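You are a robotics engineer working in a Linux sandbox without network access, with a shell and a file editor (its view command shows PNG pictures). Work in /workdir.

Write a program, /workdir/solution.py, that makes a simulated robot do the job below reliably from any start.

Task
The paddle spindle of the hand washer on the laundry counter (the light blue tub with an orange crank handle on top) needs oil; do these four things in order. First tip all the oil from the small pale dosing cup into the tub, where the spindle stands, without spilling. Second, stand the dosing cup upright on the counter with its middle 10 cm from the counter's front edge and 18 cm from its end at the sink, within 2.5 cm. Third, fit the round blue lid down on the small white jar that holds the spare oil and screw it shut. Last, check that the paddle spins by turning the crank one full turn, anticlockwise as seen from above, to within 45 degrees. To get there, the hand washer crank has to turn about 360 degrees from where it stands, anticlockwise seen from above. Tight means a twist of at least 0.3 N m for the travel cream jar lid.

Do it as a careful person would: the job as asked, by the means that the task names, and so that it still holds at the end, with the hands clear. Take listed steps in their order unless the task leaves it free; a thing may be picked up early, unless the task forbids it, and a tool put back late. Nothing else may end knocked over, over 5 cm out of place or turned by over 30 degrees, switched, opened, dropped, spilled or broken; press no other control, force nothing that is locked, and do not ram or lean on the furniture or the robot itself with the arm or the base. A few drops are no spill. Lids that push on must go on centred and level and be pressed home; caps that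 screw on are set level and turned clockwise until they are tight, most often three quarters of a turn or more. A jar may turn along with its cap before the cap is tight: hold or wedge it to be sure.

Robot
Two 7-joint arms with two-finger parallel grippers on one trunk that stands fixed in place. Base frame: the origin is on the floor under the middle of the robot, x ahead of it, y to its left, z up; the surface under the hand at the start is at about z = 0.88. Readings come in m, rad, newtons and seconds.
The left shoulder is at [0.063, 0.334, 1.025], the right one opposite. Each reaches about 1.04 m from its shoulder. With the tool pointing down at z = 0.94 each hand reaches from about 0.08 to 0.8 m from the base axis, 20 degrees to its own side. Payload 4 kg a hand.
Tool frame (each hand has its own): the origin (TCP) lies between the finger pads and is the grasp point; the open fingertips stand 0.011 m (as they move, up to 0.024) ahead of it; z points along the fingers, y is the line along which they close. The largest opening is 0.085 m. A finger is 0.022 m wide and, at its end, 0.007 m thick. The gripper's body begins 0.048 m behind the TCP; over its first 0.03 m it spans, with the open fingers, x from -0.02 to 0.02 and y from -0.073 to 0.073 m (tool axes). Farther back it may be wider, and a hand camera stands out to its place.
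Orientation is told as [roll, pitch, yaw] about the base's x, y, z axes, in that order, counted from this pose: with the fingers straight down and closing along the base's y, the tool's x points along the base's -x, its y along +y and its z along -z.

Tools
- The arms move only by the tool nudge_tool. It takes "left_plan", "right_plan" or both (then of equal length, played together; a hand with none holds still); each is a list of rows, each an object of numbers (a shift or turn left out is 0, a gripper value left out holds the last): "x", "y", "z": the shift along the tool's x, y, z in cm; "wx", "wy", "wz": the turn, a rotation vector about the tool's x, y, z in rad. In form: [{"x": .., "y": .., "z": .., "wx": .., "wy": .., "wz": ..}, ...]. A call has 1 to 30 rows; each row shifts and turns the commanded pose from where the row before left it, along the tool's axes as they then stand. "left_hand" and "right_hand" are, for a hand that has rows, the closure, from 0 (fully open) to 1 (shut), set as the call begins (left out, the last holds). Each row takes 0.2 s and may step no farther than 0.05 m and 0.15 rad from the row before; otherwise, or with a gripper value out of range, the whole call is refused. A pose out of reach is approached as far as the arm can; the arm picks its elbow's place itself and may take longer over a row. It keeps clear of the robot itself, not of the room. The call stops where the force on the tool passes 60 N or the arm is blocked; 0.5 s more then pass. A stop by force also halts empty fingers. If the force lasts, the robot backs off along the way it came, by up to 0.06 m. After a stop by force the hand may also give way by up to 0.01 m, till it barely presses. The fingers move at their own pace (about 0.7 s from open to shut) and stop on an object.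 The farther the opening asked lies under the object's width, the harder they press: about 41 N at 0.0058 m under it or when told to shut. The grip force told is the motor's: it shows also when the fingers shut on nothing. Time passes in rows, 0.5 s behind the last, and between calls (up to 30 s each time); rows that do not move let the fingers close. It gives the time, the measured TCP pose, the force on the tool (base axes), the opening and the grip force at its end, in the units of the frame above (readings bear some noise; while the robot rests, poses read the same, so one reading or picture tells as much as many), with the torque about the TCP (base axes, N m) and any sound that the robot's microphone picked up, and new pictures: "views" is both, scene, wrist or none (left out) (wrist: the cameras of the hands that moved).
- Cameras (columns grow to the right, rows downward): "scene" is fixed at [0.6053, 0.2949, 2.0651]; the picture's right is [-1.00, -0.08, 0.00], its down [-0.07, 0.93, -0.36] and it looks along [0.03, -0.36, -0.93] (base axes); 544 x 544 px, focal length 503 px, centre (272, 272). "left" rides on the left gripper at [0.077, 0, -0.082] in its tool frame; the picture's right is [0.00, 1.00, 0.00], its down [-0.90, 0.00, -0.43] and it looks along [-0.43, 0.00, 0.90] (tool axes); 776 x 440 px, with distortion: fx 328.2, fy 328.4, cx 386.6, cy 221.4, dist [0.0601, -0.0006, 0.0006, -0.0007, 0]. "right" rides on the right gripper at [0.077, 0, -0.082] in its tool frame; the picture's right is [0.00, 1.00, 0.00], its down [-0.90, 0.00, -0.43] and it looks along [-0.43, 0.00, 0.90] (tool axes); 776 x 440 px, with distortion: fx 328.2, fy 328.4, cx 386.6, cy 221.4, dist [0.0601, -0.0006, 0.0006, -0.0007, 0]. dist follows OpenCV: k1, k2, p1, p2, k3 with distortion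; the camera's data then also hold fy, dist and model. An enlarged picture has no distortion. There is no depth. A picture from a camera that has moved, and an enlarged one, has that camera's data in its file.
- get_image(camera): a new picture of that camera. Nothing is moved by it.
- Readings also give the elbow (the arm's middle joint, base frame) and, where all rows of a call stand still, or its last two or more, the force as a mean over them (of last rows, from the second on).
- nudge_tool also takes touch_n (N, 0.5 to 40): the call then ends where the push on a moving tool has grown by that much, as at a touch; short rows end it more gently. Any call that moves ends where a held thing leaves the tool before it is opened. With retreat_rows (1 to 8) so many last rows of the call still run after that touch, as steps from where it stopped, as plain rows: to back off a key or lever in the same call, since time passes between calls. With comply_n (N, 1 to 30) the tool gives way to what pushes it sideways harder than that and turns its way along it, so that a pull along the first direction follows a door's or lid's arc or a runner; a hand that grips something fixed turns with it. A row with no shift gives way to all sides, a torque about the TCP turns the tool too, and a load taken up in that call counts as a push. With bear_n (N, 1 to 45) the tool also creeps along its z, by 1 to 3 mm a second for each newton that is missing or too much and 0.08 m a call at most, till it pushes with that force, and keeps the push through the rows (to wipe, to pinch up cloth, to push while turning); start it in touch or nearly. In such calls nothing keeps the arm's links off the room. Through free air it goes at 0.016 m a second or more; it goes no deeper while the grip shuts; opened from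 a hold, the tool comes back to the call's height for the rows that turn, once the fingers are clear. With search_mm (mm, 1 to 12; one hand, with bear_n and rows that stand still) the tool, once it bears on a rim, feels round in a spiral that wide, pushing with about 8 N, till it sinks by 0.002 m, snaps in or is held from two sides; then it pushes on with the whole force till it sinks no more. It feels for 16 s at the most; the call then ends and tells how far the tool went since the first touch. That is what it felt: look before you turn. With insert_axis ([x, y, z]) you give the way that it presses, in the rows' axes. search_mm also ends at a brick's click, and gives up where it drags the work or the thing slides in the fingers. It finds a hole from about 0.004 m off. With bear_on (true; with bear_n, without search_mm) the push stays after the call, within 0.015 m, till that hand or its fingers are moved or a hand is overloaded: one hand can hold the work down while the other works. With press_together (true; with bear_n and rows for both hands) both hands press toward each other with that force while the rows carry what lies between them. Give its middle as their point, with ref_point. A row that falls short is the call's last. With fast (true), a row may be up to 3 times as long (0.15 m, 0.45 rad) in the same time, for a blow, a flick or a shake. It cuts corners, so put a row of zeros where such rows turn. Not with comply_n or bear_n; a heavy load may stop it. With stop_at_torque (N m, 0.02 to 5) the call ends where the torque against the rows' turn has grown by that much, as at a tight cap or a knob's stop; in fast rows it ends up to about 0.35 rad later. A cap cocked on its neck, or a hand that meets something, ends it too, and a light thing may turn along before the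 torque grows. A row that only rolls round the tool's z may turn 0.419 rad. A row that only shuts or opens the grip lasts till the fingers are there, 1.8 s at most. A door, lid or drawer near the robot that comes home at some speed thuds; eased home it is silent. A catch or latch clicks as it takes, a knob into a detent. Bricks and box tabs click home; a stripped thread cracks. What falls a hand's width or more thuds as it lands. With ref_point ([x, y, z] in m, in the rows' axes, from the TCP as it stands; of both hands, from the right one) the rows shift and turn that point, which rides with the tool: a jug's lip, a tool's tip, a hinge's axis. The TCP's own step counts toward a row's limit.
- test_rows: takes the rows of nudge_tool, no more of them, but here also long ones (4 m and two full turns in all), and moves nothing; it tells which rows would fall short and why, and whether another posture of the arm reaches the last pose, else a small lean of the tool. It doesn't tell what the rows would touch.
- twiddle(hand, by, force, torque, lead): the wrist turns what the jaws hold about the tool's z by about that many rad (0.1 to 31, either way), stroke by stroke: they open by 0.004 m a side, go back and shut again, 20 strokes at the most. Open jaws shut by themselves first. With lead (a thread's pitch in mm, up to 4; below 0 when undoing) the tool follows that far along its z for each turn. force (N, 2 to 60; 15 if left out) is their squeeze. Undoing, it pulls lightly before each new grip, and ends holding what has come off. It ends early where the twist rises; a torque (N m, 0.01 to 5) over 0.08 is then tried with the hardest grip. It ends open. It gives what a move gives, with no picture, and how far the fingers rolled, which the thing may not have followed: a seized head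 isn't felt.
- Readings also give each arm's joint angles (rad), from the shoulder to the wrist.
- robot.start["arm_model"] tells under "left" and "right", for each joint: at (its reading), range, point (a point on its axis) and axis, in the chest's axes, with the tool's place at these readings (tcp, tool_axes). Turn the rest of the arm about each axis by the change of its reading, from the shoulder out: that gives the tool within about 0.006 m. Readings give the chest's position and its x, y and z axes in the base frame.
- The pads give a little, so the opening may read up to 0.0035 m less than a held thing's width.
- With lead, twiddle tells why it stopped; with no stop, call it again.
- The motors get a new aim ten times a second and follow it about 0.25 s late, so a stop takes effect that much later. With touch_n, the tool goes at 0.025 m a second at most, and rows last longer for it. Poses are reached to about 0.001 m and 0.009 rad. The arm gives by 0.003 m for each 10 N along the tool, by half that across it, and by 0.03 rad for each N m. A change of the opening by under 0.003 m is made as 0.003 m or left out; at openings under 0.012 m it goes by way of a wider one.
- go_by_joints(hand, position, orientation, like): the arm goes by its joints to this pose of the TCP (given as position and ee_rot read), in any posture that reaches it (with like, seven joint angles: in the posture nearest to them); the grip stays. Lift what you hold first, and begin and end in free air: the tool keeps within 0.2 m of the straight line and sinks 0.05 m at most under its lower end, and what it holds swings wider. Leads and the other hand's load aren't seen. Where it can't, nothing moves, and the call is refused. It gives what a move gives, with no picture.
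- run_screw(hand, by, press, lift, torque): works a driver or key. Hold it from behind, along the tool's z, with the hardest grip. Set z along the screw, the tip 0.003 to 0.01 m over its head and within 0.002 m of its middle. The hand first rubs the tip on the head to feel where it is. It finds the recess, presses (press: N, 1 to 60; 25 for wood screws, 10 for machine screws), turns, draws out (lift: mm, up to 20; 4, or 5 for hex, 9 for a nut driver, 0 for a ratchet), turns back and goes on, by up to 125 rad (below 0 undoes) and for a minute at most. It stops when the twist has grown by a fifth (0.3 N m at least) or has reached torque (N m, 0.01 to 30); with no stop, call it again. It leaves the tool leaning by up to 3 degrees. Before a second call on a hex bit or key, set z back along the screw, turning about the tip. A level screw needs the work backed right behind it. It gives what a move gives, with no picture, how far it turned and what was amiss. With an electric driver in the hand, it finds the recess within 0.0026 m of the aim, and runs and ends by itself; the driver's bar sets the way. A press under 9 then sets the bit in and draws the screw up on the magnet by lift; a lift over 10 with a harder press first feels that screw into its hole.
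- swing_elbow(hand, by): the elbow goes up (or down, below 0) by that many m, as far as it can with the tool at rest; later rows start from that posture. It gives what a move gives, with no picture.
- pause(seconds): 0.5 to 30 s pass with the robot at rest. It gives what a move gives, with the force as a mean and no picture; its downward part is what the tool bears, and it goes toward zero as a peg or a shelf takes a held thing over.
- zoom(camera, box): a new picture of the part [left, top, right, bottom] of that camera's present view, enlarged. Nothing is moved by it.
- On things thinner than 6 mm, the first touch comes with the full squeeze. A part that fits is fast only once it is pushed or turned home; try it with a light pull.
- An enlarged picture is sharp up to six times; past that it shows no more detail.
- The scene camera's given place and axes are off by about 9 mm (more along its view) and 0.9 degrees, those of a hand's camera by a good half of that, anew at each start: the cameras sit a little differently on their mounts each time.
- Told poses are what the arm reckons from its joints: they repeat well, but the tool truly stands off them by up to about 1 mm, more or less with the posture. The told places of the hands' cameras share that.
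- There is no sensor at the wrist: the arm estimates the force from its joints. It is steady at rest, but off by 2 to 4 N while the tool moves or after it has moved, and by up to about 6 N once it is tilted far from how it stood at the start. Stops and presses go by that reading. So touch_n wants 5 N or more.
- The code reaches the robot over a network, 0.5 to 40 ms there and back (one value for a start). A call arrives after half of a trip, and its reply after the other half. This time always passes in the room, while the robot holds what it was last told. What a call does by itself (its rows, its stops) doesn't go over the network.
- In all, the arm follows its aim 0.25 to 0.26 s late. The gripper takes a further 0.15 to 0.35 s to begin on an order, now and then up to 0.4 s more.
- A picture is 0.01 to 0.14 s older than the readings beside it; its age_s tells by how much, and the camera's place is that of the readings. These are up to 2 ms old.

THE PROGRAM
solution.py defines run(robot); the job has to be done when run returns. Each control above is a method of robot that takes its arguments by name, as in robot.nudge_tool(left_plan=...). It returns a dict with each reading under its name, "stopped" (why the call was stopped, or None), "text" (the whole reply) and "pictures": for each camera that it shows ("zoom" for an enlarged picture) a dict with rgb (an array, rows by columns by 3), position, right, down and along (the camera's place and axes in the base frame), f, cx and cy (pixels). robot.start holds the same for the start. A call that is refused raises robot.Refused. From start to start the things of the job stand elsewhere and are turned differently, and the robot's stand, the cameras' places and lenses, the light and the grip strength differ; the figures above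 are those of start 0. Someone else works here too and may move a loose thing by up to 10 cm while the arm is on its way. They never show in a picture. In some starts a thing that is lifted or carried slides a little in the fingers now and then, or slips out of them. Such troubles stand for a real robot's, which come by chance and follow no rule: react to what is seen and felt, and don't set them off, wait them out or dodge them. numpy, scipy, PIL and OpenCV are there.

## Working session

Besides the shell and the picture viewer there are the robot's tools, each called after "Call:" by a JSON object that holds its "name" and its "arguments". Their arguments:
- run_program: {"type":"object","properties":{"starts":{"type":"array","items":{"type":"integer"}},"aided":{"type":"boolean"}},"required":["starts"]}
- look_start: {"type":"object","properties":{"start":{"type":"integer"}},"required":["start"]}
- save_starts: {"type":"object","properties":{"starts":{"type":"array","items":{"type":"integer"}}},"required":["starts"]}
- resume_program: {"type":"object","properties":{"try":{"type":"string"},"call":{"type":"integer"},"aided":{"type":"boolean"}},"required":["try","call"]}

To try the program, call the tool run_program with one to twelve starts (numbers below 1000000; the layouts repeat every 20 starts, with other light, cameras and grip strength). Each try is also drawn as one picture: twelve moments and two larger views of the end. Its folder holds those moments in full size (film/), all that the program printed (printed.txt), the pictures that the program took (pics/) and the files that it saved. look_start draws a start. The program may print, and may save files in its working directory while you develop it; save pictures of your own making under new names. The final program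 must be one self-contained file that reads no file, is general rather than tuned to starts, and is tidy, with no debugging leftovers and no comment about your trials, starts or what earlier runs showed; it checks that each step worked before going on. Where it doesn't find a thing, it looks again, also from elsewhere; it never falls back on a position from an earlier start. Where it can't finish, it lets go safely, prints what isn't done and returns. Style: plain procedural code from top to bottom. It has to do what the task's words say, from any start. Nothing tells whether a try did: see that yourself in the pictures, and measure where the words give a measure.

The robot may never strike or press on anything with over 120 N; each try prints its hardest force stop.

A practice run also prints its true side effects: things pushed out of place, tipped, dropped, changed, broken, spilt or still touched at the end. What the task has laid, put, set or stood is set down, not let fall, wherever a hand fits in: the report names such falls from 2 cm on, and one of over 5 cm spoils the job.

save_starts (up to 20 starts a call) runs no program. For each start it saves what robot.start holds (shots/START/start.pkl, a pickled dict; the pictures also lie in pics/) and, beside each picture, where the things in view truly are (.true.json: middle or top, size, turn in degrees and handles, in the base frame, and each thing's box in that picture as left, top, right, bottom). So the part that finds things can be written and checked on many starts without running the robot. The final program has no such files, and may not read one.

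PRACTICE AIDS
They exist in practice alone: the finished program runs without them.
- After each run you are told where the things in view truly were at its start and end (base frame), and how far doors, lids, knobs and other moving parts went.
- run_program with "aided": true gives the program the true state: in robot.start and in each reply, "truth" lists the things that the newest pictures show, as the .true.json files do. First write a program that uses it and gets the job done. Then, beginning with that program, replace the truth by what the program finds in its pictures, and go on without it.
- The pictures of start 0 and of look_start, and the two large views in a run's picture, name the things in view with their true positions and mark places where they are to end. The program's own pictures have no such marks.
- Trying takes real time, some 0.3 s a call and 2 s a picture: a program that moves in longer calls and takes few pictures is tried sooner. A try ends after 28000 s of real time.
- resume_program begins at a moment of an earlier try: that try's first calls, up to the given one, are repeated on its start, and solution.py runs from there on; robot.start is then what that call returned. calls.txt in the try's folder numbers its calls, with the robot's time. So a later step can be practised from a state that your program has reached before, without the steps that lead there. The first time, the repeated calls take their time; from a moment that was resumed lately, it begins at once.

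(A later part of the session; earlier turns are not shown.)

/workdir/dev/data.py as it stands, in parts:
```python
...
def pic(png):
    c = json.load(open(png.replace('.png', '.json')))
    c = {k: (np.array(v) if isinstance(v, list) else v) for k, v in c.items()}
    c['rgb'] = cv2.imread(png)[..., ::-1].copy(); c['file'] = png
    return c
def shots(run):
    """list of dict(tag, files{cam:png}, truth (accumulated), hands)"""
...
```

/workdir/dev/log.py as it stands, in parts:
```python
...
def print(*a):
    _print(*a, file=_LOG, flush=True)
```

```bash
cd /workdir; cat dev/e6.py; cat dev/data.py; cat dev/lg.sh; cat dev/rect.py
```

```text
T = {}
def see(robot, r, tag):
    for t in r.get("truth", []):
        old = T.get(t["name"])
        if old and "centre" in t and np.linalg.norm(np.array(t["centre"]) - old["centre"]) > 0.004:
            print("   MOVED", tag, t["name"], old["centre"], "->", t["centre"], t.get("tilt"))
        T[t["name"]] = t
    import json
    with open("truth.jsonl", "a") as f:
        f.write(json.dumps(dict(tag=tag, time=r.get("time"), truth=r.get("truth"), cams={k: list(map(float, v["position"])) for k, v in r["pictures"].items()},
            hands={h: [NOW[h + "_position"], NOW[h + "_ee_rot"], NOW[h + "_width"]] for h in ("left", "right")})) + "\n")

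def both(robot, left, right, views=None, **kw):
    a, b = rows_through(*pose("left"), left), rows_through(*pose("right"), right)
    n = max(len(a), len(b)) + 1
    a, b = a + [{}] * (n - len(a)), b + [{}] * (n - len(b))
    for i in range(0, n, 30):
        k = dict(kw, views=views) if views and i + 30 >= n else kw
        r = note(robot.nudge_tool(left_plan=a[i:i + 30], right_plan=b[i:i + 30], **k))
    show("left", r, "both"); show("right", r, "both")
    return r

def at(name):
    return np.array(T[name]["centre"]) * [1, 1, 0]

def washer():
    k = T["hand washer crank"]; piv = np.array(k["pivot"])
    return dict(centre=piv * [1, 1, 0], crank=bearing(piv, k["handles"][0]), bridge=T["hand washer"]["yaw"] + 90)

def wind(robot, hand, q7):
    d = (q7 - NOW[hand + "_joint angles"][6]) * (1 if hand == "left" else -1)
    n = int(abs(d) / 0.3) + 1
    r = note(robot.nudge_tool(**{hand + "_plan": [{"wz": d / n}] * n})); show(hand, r, "wind")

def run(robot):
    note(robot.start); see(robot, robot.start, "start")
    top = T["laundry counter"]["top"]; goal = np.array([top[0] - .048, top[1] - .57, 0]); edge = top[0] - .148
    T.setdefault("travel cream jar lid", {"centre": [top[0] + .152, top[1] - .32, .886]})
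    see(robot, both(robot, [([0.40, 0.20, 1.22], aim(0, 0, 90))], [([0.36, -0.2, 1.25], aim(0, 0, -90))], "wrist"), "sA")
    see(robot, both(robot, [([0.52, 0.18, 1.15], aim(-20, 0))], [([0.45, -0.18, 1.25], aim(20, 0))], "wrist"), "sB")
    see(robot, both(robot, [([0.40, 0.24, 1.12], aim(-10, 25))], [([0.40, -0.12, 1.25], aim(35, 25))], "wrist"), "sC")
    see(robot, both(robot, [([0.46, 0.10, 1.22], aim(-30, 50))], [([0.46, -0.27, 1.28], aim(10, 40))], "wrist"), "sD")
    see(robot, move(robot, "right", [([0.30, -0.30, 1.20], aim(0, 20))], views="wrist", tag="corner"), "corner")
    see(robot, move(robot, "right", [([0.30, -0.52, 1.22], aim(-30, 0))], views="wrist", tag="park"), "park")
    # cup
    for k in range(3):
        cup = at("dosing cup"); g = cup + 0.910 * UP
        h, lean = free_grip("left", g, (55, 45, 38), washer_posts(washer()) + [[*at("travel cream jar")[:2], .028, .927]])
        R = aim(h, lean)
        see(robot, move(robot, "left", [(cup + (1.2 if k == 0 else 1.05) * UP, R), (g + 0.12 * UP, R)], views="wrist", tag="cup high"), "cup high")
        if np.linalg.norm(at("dosing cup") - cup) > 0.01: continue
        see(robot, move(robot, "left", [(g + 0.055 * UP, R)], views="wrist", tag="cup low"), "cup low")
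        if np.linalg.norm(at("dosing cup") - cup) < 0.01: break
    see(robot, move(robot, "left", [(g, R)], step=0.015, views="wrist", tag="cup at"), "cup at")
    grip(robot, "left", 0.0)
    see(robot, move(robot, "left", [(g + 0.02 * UP, R)], step=0.007, views="wrist", tag="lift"), "cup lift")
    rim, axis = R.T @ (0.025 * UP), R.T @ UP
    path = plan_pour(washer(), edge, lean, rim, axis)
    p0, R0 = path[0]
    hp = bearing([0, 0], R0[:, 2])
    near = p0 * [1, 1, 0] - 0.14 * way(hp) + 1.2 * UP
    see(robot, move(robot, "left", [(cup + 1.2 * UP, R), (near, R0)], step=0.025, turn=0.1, views="wrist", tag="near tub"), "near tub")
    see(robot, move(robot, "left", [(p0 * [1, 1, 0] + 1.2 * UP, R0), (p0, R0)], step=0.02, views="wrist", tag="over tub"), "over tub")
    see(robot, move(robot, "left", path[1:6], step=0.01, turn=0.05, views="wrist", tag="pour1"), "pour1")
    move(robot, "left", path[6:], step=0.01, turn=0.05, tag="pour2")
    note(robot.pause(seconds=4))
    see(robot, robot.get_image(camera="left"), "poured")
    see(robot, move(robot, "left", path[::-1] + [(p0 * [1, 1, 0] + 1.2 * UP, R0)], views="wrist", tag="back"), "back")
    g = goal + 0.910 * UP
    h, _ = free_grip("left", g, (lean,), washer_posts(washer())); R = aim(h, lean)
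    see(robot, move(robot, "left", [(goal + 1.2 * UP, R), (g + 0.03 * UP, R)], views="wrist", tag="over goal"), "over goal")
    move(robot, "left", [(g + 0.012 * UP, R)], tag="low")
    move(robot, "left", [(g - 0.012 * UP, R)], step=0.002, touch_n=5, tag="set")
    grip(robot, "left", 0.085)
    see(robot, move(robot, "left", [(g + 0.08 * UP, R)], views="wrist", tag="cup set"), "cup set")
    see(robot, move(robot, "left", [(g + 0.2 * UP, R)], views="wrist", tag="cup check"), "cup check")
    # lid
    for attempt in range(4):
        for k in range(3):
            lid = at("travel cream jar lid"); g = lid + 0.9025 * UP
            h, _ = free_grip("left", g, (0,), washer_posts(washer())); R = aim(h, 0)
            see(robot, move(robot, "left", ([([0.42, 0.08, 1.12], aim(h, 10))] if k == 0 else []) + [(g + 0.09 * UP - 0.04 * way(h), R)], views="wrist", tag="lid high", left_hand=0.0), "lid high")
            if np.linalg.norm(at("travel cream jar lid") - lid) > 0.01: continue
            see(robot, move(robot, "left", [(g + 0.025 * UP, R)], views="wrist", tag="lid low", left_hand=0.12), "lid low")
            if np.linalg.norm(at("travel cream jar lid") - lid) < 0.01: break
        see(robot, move(robot, "left", [(g, R)], step=0.01, views="wrist", tag="lid at"), "lid at")
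        if np.linalg.norm(at("travel cream jar lid") - lid) > 0.01: continue
        grip(robot, "left", 0.0)
        see(robot, move(robot, "left", [(g + 0.02 * UP, R), (g + 0.065 * UP, R)], step=0.015, views="wrist", tag="lid lift"), "lid lift")
        for k in range(3):
            if NOW["left_width"] < 0.04: break
            jar = at("travel cream jar")
            if k == 0:
                R = aim(bearing(SHOULDER["left"], jar), 0)
                move(robot, "left", [(jar + 0.975 * UP, R)], step=0.03, tag="to jar")
                if NOW["left_width"] < 0.04: break
                wind(robot, "left", -2.2)
                if NOW["left_width"] < 0.04: break
                R = pose("left")[1]; R = aim(bearing([0, 0], R[:, 0]), 0)
            see(robot, move(robot, "left", [(jar + 0.975 * UP - 0.055 * R[:, 0], R)], views="wrist", tag="jar look"), "jar look")
            if np.linalg.norm(at("travel cream jar") - jar) < 0.01: break
        if NOW["left_width"] > 0.04:
            see(robot, move(robot, "left", [(jar + 0.975 * UP, R), (jar + 0.957 * UP, R)], step=0.02, views="wrist", tag="over jar"), "over jar")
        if NOW["left_width"] > 0.04: break
        print("   LOST LID", NOW["text"][-300:])
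        p, R = pose("left")
        see(robot, move(robot, "left", [(p * [1, 1, 0] + 1.12 * UP, R)], views="wrist", tag="lost", left_hand=0.0), "lost")
        wind(robot, "left", 0.0)
        see(robot, robot.get_image(camera="scene"), "lost scene")
    move(robot, "left", [(jar + 0.935 * UP, R)], step=0.001, touch_n=6, tag="lid on")
    r = note(robot.nudge_tool(left_plan=[{}] * 4, bear_n=20, views="wrist")); show("left", r, "bear"); see(robot, r, "bear")
    print("   yaws", T["travel cream jar"], T["travel cream jar lid"])
    for k in range(3):
        r = note(robot.nudge_tool(left_plan=[{"wz": 0.1}] * 13, bear_n=20, stop_at_torque=0.6, views="wrist")); show("left", r, "screw"); see(robot, r, "screw")
        print("   yaws", T["travel cream jar"]["yaw"], T["travel cream jar lid"]["yaw"], T["travel cream jar lid"]["centre"], T["travel cream jar lid"]["tilt"])
    grip(robot, "left", 0.075)
    r = note(robot.nudge_tool(left_plan=[{}] * 3)); show("left", r, "idle")
    p, R = pose("left")
    move(robot, "left", [(p + 0.06 * UP, R)], tag="up")
    wind(robot, "left", 0.0)
    see(robot, move(robot, "left", [(jar + 1.0 * UP, pose("left")[1])], views="wrist", tag="lid seen"), "lid seen")
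    jar = at("travel cream jar")
    h, _ = free_grip("right", jar + 0.902 * UP, (62,), washer_posts(washer()) + [[*goal[:2], .028, .935]])
    Rr = aim(h, 62); gr = jar - 0.008 * way(h) + 0.902 * UP
    Rl = aim(h + 210, 30, 180); gl = jar + 0.9255 * UP - 0.018 * Rl[:, 2]
    move(robot, "left", [(gl + 0.08 * way(h) + 0.1 * UP, Rl)], tag="aside")
    move(robot, "right", [([0.35, -0.2, 1.2], aim(30, 0)), (gr + 0.2 * UP - 0.05 * way(h), Rr), (gr + 0.02 * UP - 0.05 * way(h), Rr)], views="wrist", tag="hold near")
    move(robot, "right", [(gr, Rr)], step=0.015, tag="hold")
    grip(robot, "right", 0.0)
    move(robot, "left", [(gl - 0.04 * Rl[:, 2], Rl), (gl, Rl)], step=0.015, tag="tight at")
    for k in range(8):
        grip(robot, "left", 0.0)
        r = move(robot, "left", [spin(gl, Rl, jar, -a) for a in range(2, 61, 2)], stop_at_torque=0.8, views="wrist", tag="tighten"); see(robot, r, "tighten")
        print("   yaws", T["travel cream jar"]["yaw"], T["travel cream jar lid"]["yaw"], T["travel cream jar lid"]["centre"], NOW["right_moment"])
        grip(robot, "left", 0.075)
        if r["stopped"]: break
        move(robot, "left", [spin(gl, Rl, jar, -a) for a in range(55, -1, -5)], tag="rewind")
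    p, R = pose("left")
    move(robot, "left", [(p - 0.05 * R[:, 2], R), (p + 0.1 * way(h) + 0.2 * UP, R)], tag="left away")
    grip(robot, "right", 0.085)
    see(robot, move(robot, "right", [(gr + 0.03 * UP - 0.05 * way(h), Rr), (gr + 0.12 * UP - 0.05 * way(h), Rr)], views="wrist", tag="right away"), "jar done")
    print("   yaws", T["travel cream jar"], T["travel cream jar lid"])
    # crank
    w = washer(); c = w["centre"]
    move(robot, "right", [(gr * [1, 1, 0] + 1.25 * UP - 0.05 * way(h), aim(h, 45))], tag="rise", right_hand=0.3)
    see(robot, move(robot, "right", [(c + 1.30 * UP - 0.07 * way(10), aim(10, 35))], views="wrist", tag="tub look"), "tub look")
    w = washer(); c = w["centre"]
    a, left = w["crank"], 360
    while left > 1:
        hd = (a + 45.5) % 90 - 45.5
        by = min(45 - hd, left)
        g = c + 0.063 * way(a) + 1.13 * UP; R = aim(hd, 45)
        if left == 360:
            see(robot, move(robot, "right", [(g + 0.07 * UP, R)], views="wrist", tag="handle look"), "handle look")
        move(robot, "right", [(g, R)], step=0.02, tag="handle")
        grip(robot, "right", 0.0)
        see(robot, move(robot, "right", [spin(g, R, c, x) for x in np.linspace(0, by, int(by / 4) + 2)[1:]], views="wrist", tag="crank"), "crank")
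        print("   crank", T["hand washer crank"]["now"], T["hand washer"]["yaw"], T["hand washer crank"]["pivot"])
        grip(robot, "right", 0.06)
        a, left = a + by, left - by
    p, R = pose("right")
    see(robot, move(robot, "right", [(p + 0.1 * UP, R), (c + 1.30 * UP - 0.07 * way(10), aim(10, 35))], views="wrist", tag="end"), "end")
import json, glob, os, numpy as np, cv2
def pic(png):
    c = json.load(open(png.replace('.png', '.json')))
    c = {k: (np.array(v) if isinstance(v, list) else v) for k, v in c.items()}
    c['rgb'] = cv2.imread(png)[..., ::-1].copy(); c['file'] = png
    return c
def shots(run):
    """list of dict(tag, files{cam:png}, truth (accumulated), hands)"""
    js = {f: json.load(open(f)) for f in sorted(glob.glob(run + '/pics/*.json')) if not f.endswith('.true.json')}
    out, T, used = [], {}, set()
    for l in open(run + '/truth.jsonl'):
        e = json.loads(l); files = {}
        for cam, p in e['cams'].items():
            for f, c in js.items():
                if f not in used and f.endswith('_' + cam + '.json') and np.abs(np.array(c['position']) - p).max() < 2e-4:
                    files[cam] = f.replace('.json', '.png'); used.add(f); break
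        for t in e['truth'] or []: T[t['name']] = t
        out.append(dict(tag=e['tag'], files=files, truth=dict(T), seen=[t['name'] for t in e['truth'] or []], hands=e['hands']))
    return out
def f(run, tag, cam='left', k=0):
    return [s for s in shots(run) if s['tag'] == tag][k]['files'][cam]
if __name__ == '__main__':
    import sys
    from mont import mont
    a = sys.argv
    files = []
    for spec in a[4:]:
        r, tag, *rest = spec.split(':')
        files.append(f('/workdir/runs/' + r, tag, rest[0] if rest else 'left', int(rest[1]) if len(rest) > 1 else 0))
    mont(a[1], files, int(a[2]), int(a[3]))
#!/bin/bash
# lg.sh run [grep -v pattern]
grep -v "${2:-MOVED}" /workdir/runs/$1/log.txt | sed -e 's/q \[[^]]*\]//; s/M \[[^]]*\]//; s/elb [0-9.]*//; s/  */ /g' | cut -c1-${3:-150}
import json, numpy as np, cv2
def rect(png, origin, ex, ey, xr, yr, s=2000, grid=0.01):
    c=json.load(open(png.replace('.png','.json'))); im=cv2.imread(png)
    xs=np.arange(xr[0],xr[1],1/s); ys=np.arange(yr[1],yr[0],-1/s)
    X,Y=np.meshgrid(xs,ys)
    P=np.array(origin)+X[...,None]*np.array(ex)+Y[...,None]*np.array(ey)-c['position']
    z=P@c['along']; u=P@c['right']/z; v=P@c['down']/z
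    if 'dist' in c:
        r2=u*u+v*v; k=1+c['dist'][0]*r2+c['dist'][1]*r2*r2; u=u*k; v=v*k
    o=cv2.remap(im,(u*c['f']+c['cx']-.5).astype('f4'),(v*c['f']+c['cy']-.5).astype('f4'),cv2.INTER_CUBIC)
    o=(255*(o/255.)**0.7).astype('u1')
    g=o.copy()
    for x in np.arange(np.ceil(xr[0]/grid)*grid,xr[1],grid):
        i=int(round((x-xr[0])*s)); cv2.line(g,(i,0),(i,o.shape[0]),(0,255,255),1)
    for y in np.arange(np.ceil(yr[0]/grid)*grid,yr[1],grid):
        i=int(round((yr[1]-y)*s)); cv2.line(g,(0,i),(o.shape[1],i),(0,255,255),1)
    o=cv2.addWeighted(o,.75,g,.25,0)
    for x in np.arange(np.ceil(xr[0]/grid)*grid,xr[1],grid*2):
        cv2.putText(o,f'{x*1000:.0f}',(int((x-xr[0])*s),12),0,0.35,(0,0,255))
    for y in np.arange(np.ceil(yr[0]/grid)*grid,yr[1],grid*2):
        cv2.putText(o,f'{y*1000:.0f}',(0,int((yr[1]-y)*s)),0,0.35,(0,0,255))
    return o
```

```bash
cd /workdir/dev; cat mont.py; R=008_start1; python data.py /tmp/m.png 3 640 $R:start:scene $R:start:left $R:start:right $R:sA:left $R:sA:right $R:sB:left $R:sB:right $R:sC:left $R:sC:right $R:sD:left $R:sD:right $R:corner:right $R:park:right; cat ../shots/1/pics/*scene.true.json | head -c 3500
```

```text
import sys
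from PIL import Image
def mont(out, files, cols=2, w=776):
    ims=[Image.open(f).convert('RGB') for f in files]
    ims=[i.resize((w,int(i.height*w/i.width)),Image.LANCZOS) for i in ims]
    rows=[ims[i:i+cols] for i in range(0,len(ims),cols)]
    H=[max(i.height for i in r) for r in rows]
    M=Image.new('RGB',(w*cols,sum(H)))
    y=0
    for r,h in zip(rows,H):
        for k,i in enumerate(r): M.paste(i,(k*w,y))
        y+=h
    M.save(out)
if __name__=='__main__':
    mont(sys.argv[1], sys.argv[4:], int(sys.argv[2]), int(sys.argv[3]))
{"time_s": 0.0, "things": [{"name": "dosing cup", "centre": [0.399, -0.189, 0.908], "size": [0.056, 0.056, 0.055], "yaw": -79.0, "tilt": 0, "foot_top_z": [0.88, 0.935], "box": [307, 178, 332, 208]}, {"name": "hand washer", "centre": [0.618, -0.17, 0.98], "size": [0.26, 0.269, 0.2], "yaw": -90.0, "tilt": 0, "foot_top_z": [0.88, 1.08], "box": [147, 96, 284, 233]}, {"name": "laundry counter", "top": [0.378, 0.38, 0.88], "size": [1.4, 0.24], "yaw": -90.0}, {"name": "travel cream jar", "centre": [0.269, 0.353, 0.903], "size": [0.056, 0.056, 0.047], "yaw": 125.0, "tilt": 0, "foot_top_z": [0.88, 0.927], "box": [303, 440, 332, 471]}, {"name": "hand washer crank", "centre": [0.591, -0.17, 1.028], "handles": [[0.547, -0.17, 1.123]], "moves": "turns", "axis": [0.0, 0.0, 1.0], "pivot": [0.61, -0.17, 1.08], "now": -0.0, "shut_open": [0.0, 360.0], "box": [210, 132, 256, 198]}, {"name": "blue sock", "centre": [0.378, 0.085, 0.883], "corners": [[0.3, 0.018, 0.883], [0.356, -0.029, 0.883], [0.425, 0.169, 0.883], [0.369, 0.184, 0.883]], "top_z": 0.884, "own_corners": [[0.427, 0.161, 0.883], [0.369, 0.184, 0.883], [0.3, 0.018, 0.883], [0.356, -0.029, 0.883]], "lies_open": 1.0, "box": [266, 295, 301, 362]}, {"name": "scouring sponge", "centre": [0.35, -0.32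, 0.896], "corners": [[0.322, -0.275, 0.896], [0.321, -0.364, 0.896], [0.379, -0.364, 0.896], [0.378, -0.275, 0.896]], "top_z": 0.912, "box": [335, 127, 367, 172]}, {"name": "travel cream jar lid", "centre": [0.53, 0.06, 0.886], "size": [0.058, 0.057, 0.012], "yaw": 90.0, "tilt": 0, "foot_top_z": [0.88, 0.892], "box": [219, 274, 246, 300]}, {"name": "red sock", "centre": [0.486, 0.304, 0.883], "corners": [[0.444, 0.394, 0.883], [0.436, 0.215, 0.883], [0.505, 0.189, 0.883], [0.502, 0.399, 0.883]], "top_z": 0.883, "own_corners": [[0.507, 0.392, 0.883], [0.444, 0.394, 0.883], [0.436, 0.215, 0.883], [0.505, 0.189, 0.883]], "lies_open": 1.0, "box": [190, 347, 256, 456]}, {"name": "laundry soap bar", "centre": [0.61, 0.17, 0.893], "size": [0.08, 0.052, 0.026], "yaw": 90.0, "tilt": 0, "foot_top_z": [0.88, 0.906], "box": [167, 306, 198, 346]}]}
```

View /tmp/m.png

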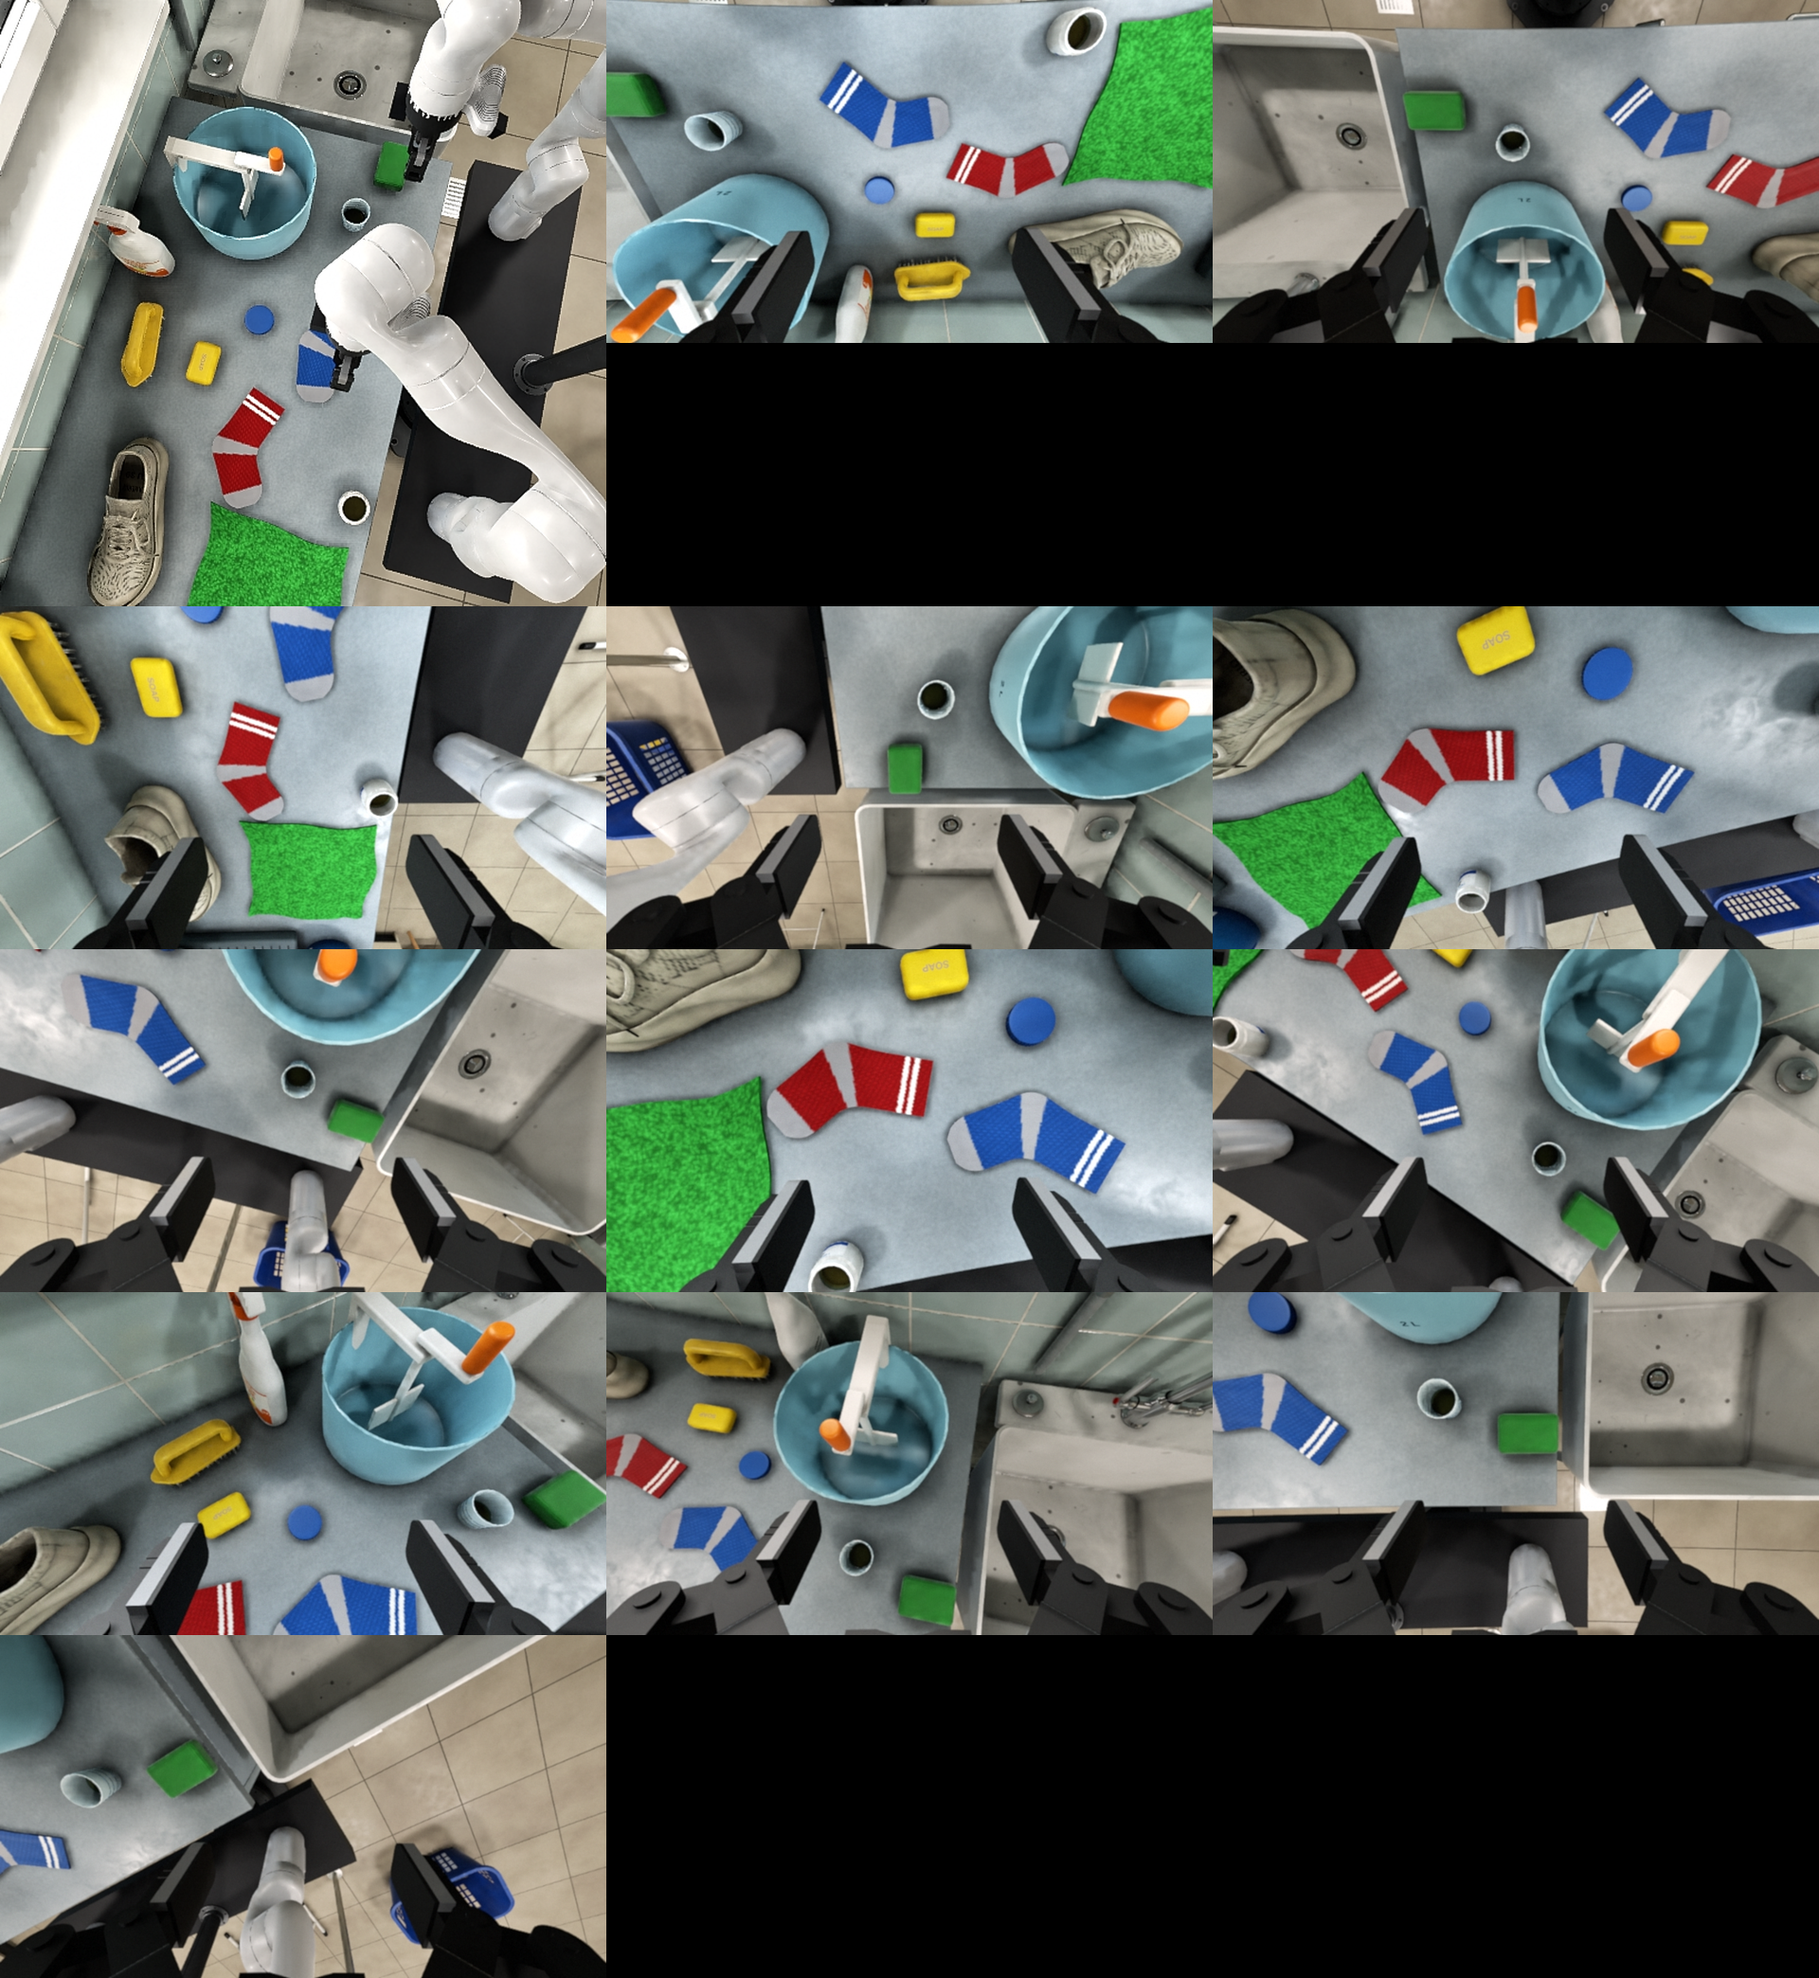

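```bash
cd /workdir/dev; cat > see.py <<'EOF'
import numpy as np, cv2
from scipy.spatial.transform import Rotation as Rot
from scipy.optimize import least_squares
TOP = 0.88
MOUNT = {"left": np.zeros(6), "right": np.zeros(6), "scene": np.zeros(6)}

def frame(view, mount=None):
    m = MOUNT[view["camera"]] if mount is None else mount
    A = np.column_stack([view["right"], view["down"], view["along"]])
    return view["position"] + A @ m[:3], A @ Rot.from_rotvec(m[3:]).as_matrix()

def pixels(view, points):
    p, A = frame(view)
    c = (points - p) @ A
    uv = c[..., :2] / np.maximum(c[..., 2:], 1e-3)
    r2 = (uv ** 2).sum(-1, keepdims=True).clip(0, 4)
    k = view.get("dist", [0, 0, 0, 0])
    x, y = uv[..., :1], uv[..., 1:]
    uv = uv * (1 + k[0] * r2 + k[1] * r2 ** 2) + np.concatenate([2 * k[2] * x * y + k[3] * (r2 + 2 * x * x), k[2] * (r2 + 2 * y * y) + 2 * k[3] * x * y], -1)
    return (uv * [view["f"], view.get("fy", view["f"])] + [view["cx"] - 0.5, view["cy"] - 0.5]).clip(-1e4, 1e4).astype(np.float32)

def sample(view, points):
    uv = pixels(view, points)
    rgb = cv2.remap(view["rgb"].astype(np.float32), uv, None, cv2.INTER_LINEAR, borderMode=cv2.BORDER_REPLICATE)
    return rgb, cv2.remap(view["free"], uv, None, cv2.INTER_NEAREST) > 0

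def grid(low, high, z, step):
    x, y = np.meshgrid(np.arange(low[0], high[0], step), np.arange(low[1], high[1], step), indexing="ij")
    return np.dstack([x, y, np.full_like(x, z)])
EOF
cat > ds.py <<'EOF'
import glob, numpy as np, cv2
from data import pic, shots
from see import *
RUNS = sorted(glob.glob('/workdir/runs/00[78]_*'))
def free_mask(shape, cam):
    m = np.full(shape[:2], 255, np.uint8)
    if cam != 'scene':
        for s in (-1, 1):
            cv2.fillPoly(m, [np.array([[388 + s * u, v] for u, v in ((105, 260), (150, 260), (190, 310), (388, 370), (388, 440), (105, 440))])], 0)
        m[425:] = 0
    m[:2] = m[-2:] = 0; m[:, :2] = m[:, -2:] = 0
    return m
def view(s, cam):
    v = pic(s['files'][cam]); v['camera'] = cam; v['free'] = free_mask(v['rgb'].shape, cam); v['tag'] = s['tag']; v['truth'] = s['truth']; v['hands'] = s['hands']
    return v
def views(run, tags, cams=('left', 'right')):
    return [view(s, c) for s in shots(run) if s['tag'] in tags for c in cams if c in s['files']]
def tile(ims, cols, out='/tmp/m.png'):
    h = max(i.shape[0] for i in ims); w = max(i.shape[1] for i in ims)
    M = np.zeros((-(-len(ims) // cols) * h, cols * w, 3), 'u1')
    for k, i in enumerate(ims):
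        if i.ndim == 2: i = np.dstack([i] * 3)
        M[k // cols * h:k // cols * h + i.shape[0], k % cols * w:k % cols * w + i.shape[1]] = np.clip(i, 0, 255)
    cv2.imwrite(out, M[..., ::-1])
EOF
cat > c1.py <<'EOF'
from ds import *
import itertools, time, sys, pickle
def ties(vs, step=0.0015):
    G = grid((0.2, -0.45), (0.8, 0.7), TOP + 0.003, step)
    maps = []
    for v in vs:
        rgb, ok = sample(v, G)
        maps.append((cv2.GaussianBlur(rgb, (0, 0), 1.0), cv2.erode(ok.astype('u1'), np.ones((25, 25)), borderValue=0)))
    out = []
    n, s = 11, 10
    for i, j in itertools.combinations(range(len(vs)), 2):
        (a, oa), (b, ob) = maps[i], maps[j]
        both = oa & ob; both[:n + s + 1] = both[-n - s - 1:] = 0; both[:, :n + s + 1] = both[:, -n - s - 1:] = 0
        cs = cv2.goodFeaturesToTrack(a.mean(2), 120, 0.02, 9, mask=both, blockSize=9)
        for c, r in ([] if cs is None else cs[:, 0].astype(int)):
            m = cv2.matchTemplate(b[r - n - s:r + n + s + 1, c - n - s:c + n + s + 1], a[r - n:r + n + 1, c - n:c + n + 1], cv2.TM_CCOEFF_NORMED)
            k = np.unravel_index(m.argmax(), m.shape)
            if m[k] > 0.93 and 0 < min(k) and max(k) < 2 * s:
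                q = m[k[0] - 1:k[0] + 2, k[1] - 1:k[1] + 2]
                g = np.array([q[2, 1] - q[0, 1], q[1, 2] - q[1, 0]]) / 2
                x = (q[2, 2] + q[0, 0] - q[0, 2] - q[2, 0]) / 4
                H = -np.array([[q[2, 1] + q[0, 1] - 2 * q[1, 1], x], [x, q[1, 2] + q[1, 0] - 2 * q[1, 1]]])
                if np.linalg.eigvalsh(H)[0] > 0.006:
                    d = np.array(k) - s + np.linalg.solve(H, g)
                    out.append((i, j, G[r, c], G[r, c] + [*(d * step), 0]))
    return out
def calibrate(vs, plane=0.0):
    for c in MOUNT: MOUNT[c] = np.zeros(6)
    t = ties(vs)
    I, J, Pa, Pb = map(np.array, zip(*t))
    def frames(x):
        f = [frame(v, x[:6] if v['camera'] == 'left' else x[6:]) for v in vs]
        return np.array([a for a, b in f]), np.array([b for a, b in f])
    p, A = frames(np.zeros(12))
    ra, rb = np.einsum('nji,nj->ni', A[I], Pa - p[I]), np.einsum('nji,nj->ni', A[J], Pb - p[J])
    def geo(x):
        p, A = frames(x)
        a, b = np.einsum('nij,nj->ni', A[I], ra), np.einsum('nij,nj->ni', A[J], rb)
        a, b = a / -a[:, 2:], b / -b[:, 2:]
        d = (p[I] + a * (p[I, 2:] - TOP - .003) - p[J] - b * (p[J, 2:] - TOP - .003))[:, :2]
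        e = (a - b)[:, :2]; L = np.linalg.norm(e, axis=1); e = e / L[:, None]
        return d[:, 0] * e[:, 1] - d[:, 1] * e[:, 0], (d * e).sum(1), L
    def res(x):
        ac, al, L = geo(x)
        return np.r_[ac / 0.0003, plane * al / np.hypot(0.0003, 0.001 * L), x / np.tile([0.003] * 3 + [0.006] * 3, 2) * 0.5]
    r = least_squares(res, np.zeros(12), loss='soft_l1', x_scale=0.003)
    r = least_squares(res, r.x, loss='cauchy', x_scale=0.003)
    ac, al, L = geo(r.x)
    MOUNT['left'], MOUNT['right'] = r.x[:6], r.x[6:]
    return len(t), np.median(np.abs(geo(np.zeros(12))[0])) * 1000, np.median(np.abs(ac)) * 1000, np.percentile(al / L, [10, 25, 50, 75, 90]) * 1000
if __name__ == '__main__':
    np.set_printoptions(precision=1, suppress=True, linewidth=200)
    out = {}
    for run in RUNS:
        vs = views(run, ('start', 'sA', 'sB', 'sC', 'sD', 'corner'))
        for plane in (0, 1):
            t0 = time.time(); r = calibrate(vs, plane)
            print(run[-8:], plane, r[0], f'{r[1]:.2f} {r[2]:.2f}', r[3], MOUNT['left'] * 1000, MOUNT['right'] * 1000, f'{time.time() - t0:.1f}s')
            out[run, plane] = dict(MOUNT)
    pickle.dump(out, open('mounts.pkl', 'wb'))
EOF
python c1.py
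```

```text
_start17 0 765 2.05 0.37 [-1.   0.4  1.6  2.9 11.2] [-1.3  2.8 -0.7  1.4  4.5  2. ] [ -5.4  -3.   -7.2   2.6   1.5 -12.6] 14.0s
_start17 1 765 2.05 0.39 [-1.7 -0.6  0.3  1.8  9.8] [-1.4  2.4  0.2  1.4  4.3  3. ] [ -4.   -4.8  -6.8  -0.8  -0.8 -12.4] 12.5s
7_start2 0 503 4.47 0.26 [-1.   0.3  1.3  2.5  7.4] [-1.5  0.5  3.3  3.6  7.4 18.6] [-5.9 -3.1  5.9  5.7 -4.4 -0.7] 13.2s
7_start2 1 503 4.47 0.28 [-1.9 -0.6  0.4  1.4  5.7] [-1.8  0.2  3.8  3.4  7.9 18.7] [-5.1 -2.7  6.5  6.7 -5.  -1. ] 12.5s
7_start8 0 679 2.20 0.37 [-2.9 -1.5  0.1  1.6  9.8] [-2.4 -2.1  5.  -6.7  2.1 -2.2] [ 1.3  4.8  4.5  6.6  2.9 -2. ] 12.8s
7_start8 1 679 2.20 0.34 [-2.9 -1.   0.3  1.5  8.6] [-1.9 -2.   5.7 -6.6  1.  -0.3] [ 1.5  4.5  4.4  6.   2.6 -2.1] 13.3s
8_start1 0 756 4.06 0.38 [-1.5  0.6  1.7  3.3 12.2] [-1.9 -1.8  7.5 -3.9 -1.7 11.6] [ -3.1  -6.6  -3.1 -28.   -2.6  -5.6] 15.0s
8_start1 1 756 4.06 0.41 [-2.4 -0.6  0.3  1.6 11.4] [-2.3 -2.   8.  -3.8 -1.2 11. ] [ -0.1  -4.   -1.3 -21.9  -6.3  -6.6] 14.8s
_start10 0 787 3.23 0.22 [-4.1 -2.2 -0.4  0.8  2.3] [-0.9 -1.3  8.7  4.2 -4.1  3.1] [ -3.7  -5.2   0.6  -2.5 -11.1  -7.2] 13.9s
_start10 1 787 3.23 0.30 [-1.3 -0.6  0.1  1.2  2.4] [-0.2 -0.7  8.9  4.8 -5.3  4.7] [ -2.6  -1.8   2.1   2.8 -13.7  -5.4] 13.8s
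_start15 0 648 2.77 0.49 [-2.5 -0.6  0.5  1.7  6.7] [-2.4 -0.4  5.3 -6.9  3.5 -2.1] [ 2.5  1.3  4.5 -0.5  2.1 -4.7] 15.4s
_start15 1 648 2.77 0.51 [-2.3 -0.7  0.1  1.2  5.1] [-2.1 -0.4  6.9 -6.3  2.8 -1.2] [ 3.  -0.   4.7 -4.   1.4 -5.8] 12.9s
8_start3 0 802 6.37 0.27 [-0.1  1.1  2.6  4.2  9.4] [-2.1  4.8 -5.8  0.8 -5.6  6.2] [ 7.6  2.3 -1.2 -5.1 -3.6  3.4] 15.8s
8_start3 1 802 6.37 0.30 [-1.9 -0.5  0.5  1.4  4.2] [-3.   4.5 -5.   1.3 -4.   4.4] [2.8 5.3 2.6 2.9 5.2 5.1] 16.4s
8_start4 0 783 4.59 0.26 [-1.   0.2  1.3  1.9  3.8] [ 4.2  2.2  6.4 -4.6 -4.7 -4.2] [-6.1 -1.2  6.4  5.   2.2  5.2] 16.3s
8_start4 1 783 4.59 0.30 [-1.9 -0.5  0.4  1.1  2.4] [ 3.9  1.8  6.7 -4.7 -4.  -4.8] [-6.3 -1.3  6.8  5.5  2.6  5.2] 15.8s
8_start5 0 872 1.97 0.21 [-0.1  1.3  2.1  3.   5.3] [ 0.   2.3 -2.6  3.3 -2.   3.8] [-2.3  8.2 -0.5  2.  -2.9  3.2] 17.0s
8_start5 1 872 1.97 0.30 [-1.4 -0.3  0.6  1.4  3.5] [-0.6  1.9 -1.7  3.4 -1.   3.1] [-2.4  8.   0.5  1.6 -2.1  3.5] 16.1s
8_start6 0 643 3.46 0.20 [0.2 1.8 2.4 3.3 6.2] [ -1.   -1.8 -11.9  -1.1  -3.8   8.7] [10.5  4.2  1.4  1.9  0.1  9.9] 15.1s
8_start6 1 643 3.46 0.27 [-1.5 -0.4  0.8  1.6  2.8] [ -1.6  -2.4 -11.1  -1.3  -3.    8.3] [ 5.3  1.1 -1.4 -4.1 12.4  9.4] 16.7s
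8_start7 0 863 4.48 0.20 [-1.8 -0.1  0.6  1.3  4.4] [  1.9   1.8 -17.8   1.7   5.3  -2.3] [ -0.8  -2.2 -10.3  -6.3  -2.6 -11.7] 15.6s
8_start7 1 863 4.48 0.22 [-1.7 -0.4  0.2  1.1  4.7] [  1.7   1.7 -17.4   2.    5.5  -2.1] [  0.1  -3.9 -10.2  -9.8  -4.3 -10.9] 14.7s
8_start9 0 736 3.63 0.19 [-1.1 -0.2  1.7  2.8  5.4] [-0.1  2.6 -4.5 -1.4 -3.  -0.2] [  1.3  -2.1   8.9 -10.3  10.1   1.8] 18.5s
8_start9 1 736 3.63 0.25 [-1.6 -0.4  0.9  1.9  4.1] [ 0.1  2.6 -3.5 -1.1 -3.6  1.1] [  2.3  -4.3  10.6 -14.1   8.1  -0.8] 18.0s
```

```bash
cd /workdir/dev; cat > v1.py <<'EOF'
from ds import *
import pickle, sys
M = pickle.load(open('mounts.pkl', 'rb'))
name, z, r, tags = {'cup': ('dosing cup', .935, .0265, ('sA', 'sB', 'sC', 'cup high', 'cup low', 'cup at')), 'jar': ('travel cream jar', .927, .025, ('sA', 'sB', 'sC', 'jar look')), 'lid': ('travel cream jar lid', .892, .029, ('sA', 'sB', 'sC', 'lid high', 'lid low', 'lid at'))}[sys.argv[1]]
ims = []
for run in RUNS[int(sys.argv[2]):int(sys.argv[3])]:
    MOUNT.update(M[run, 1]); row = []
    for v in views(run, tags):
        c = np.array(v['truth'][name]['centre'])
        G = grid(c[:2] - .05, c[:2] + .04999, z, 0.0005)
        rgb, ok = sample(v, G)
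        if ok[50:150, 50:150].mean() < 0.5: continue
        im = rgb.astype('u1').copy()
        for a in np.arange(0, 6.28, 0.2618):
            im[int(round(100 + r * 2000 * np.cos(a))), int(round(100 + r * 2000 * np.sin(a)))] = (255, 0, 0)
        cv2.putText(im, run[-2:] + v['tag'] + v['camera'][0], (2, 12), 0, 0.45, (255, 255, 0))
        row.append(im)
    row = row[-7:]
    ims += row + [row[0] * 0] * (7 - len(row))
tile(ims, 7)
EOF
python v1.py cup 0 6
```

```text
(no output)
```

View /tmp/m.png

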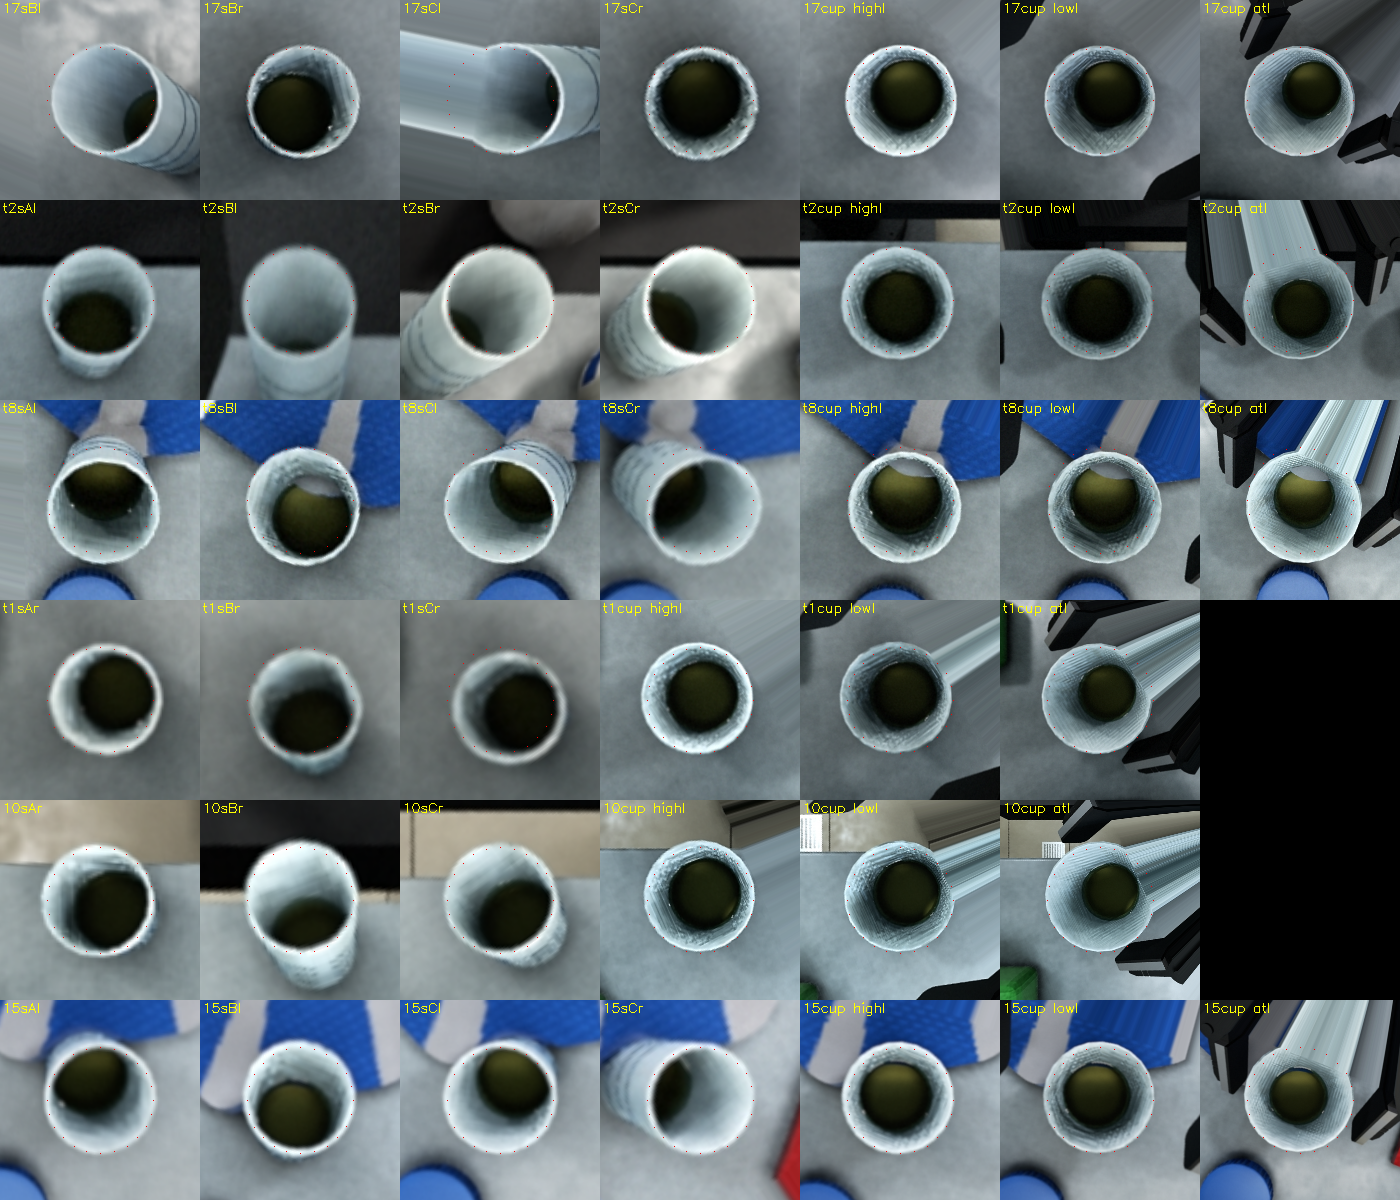

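```bash
cd /workdir/dev; python v1.py jar 0 12; python - <<'EOF'
import cv2
im=cv2.imread('/tmp/m.png'); 
import numpy as np
cv2.imwrite('/tmp/m.png', cv2.resize(np.hstack([im[:1200,:1000],im[1200:,:1000]]),None,fx=.85,fy=.85,interpolation=cv2.INTER_AREA))
EOF
cp /tmp/m.png /tmp/m1.png; python v1.py lid 4 8
```

```text
(no output)
```

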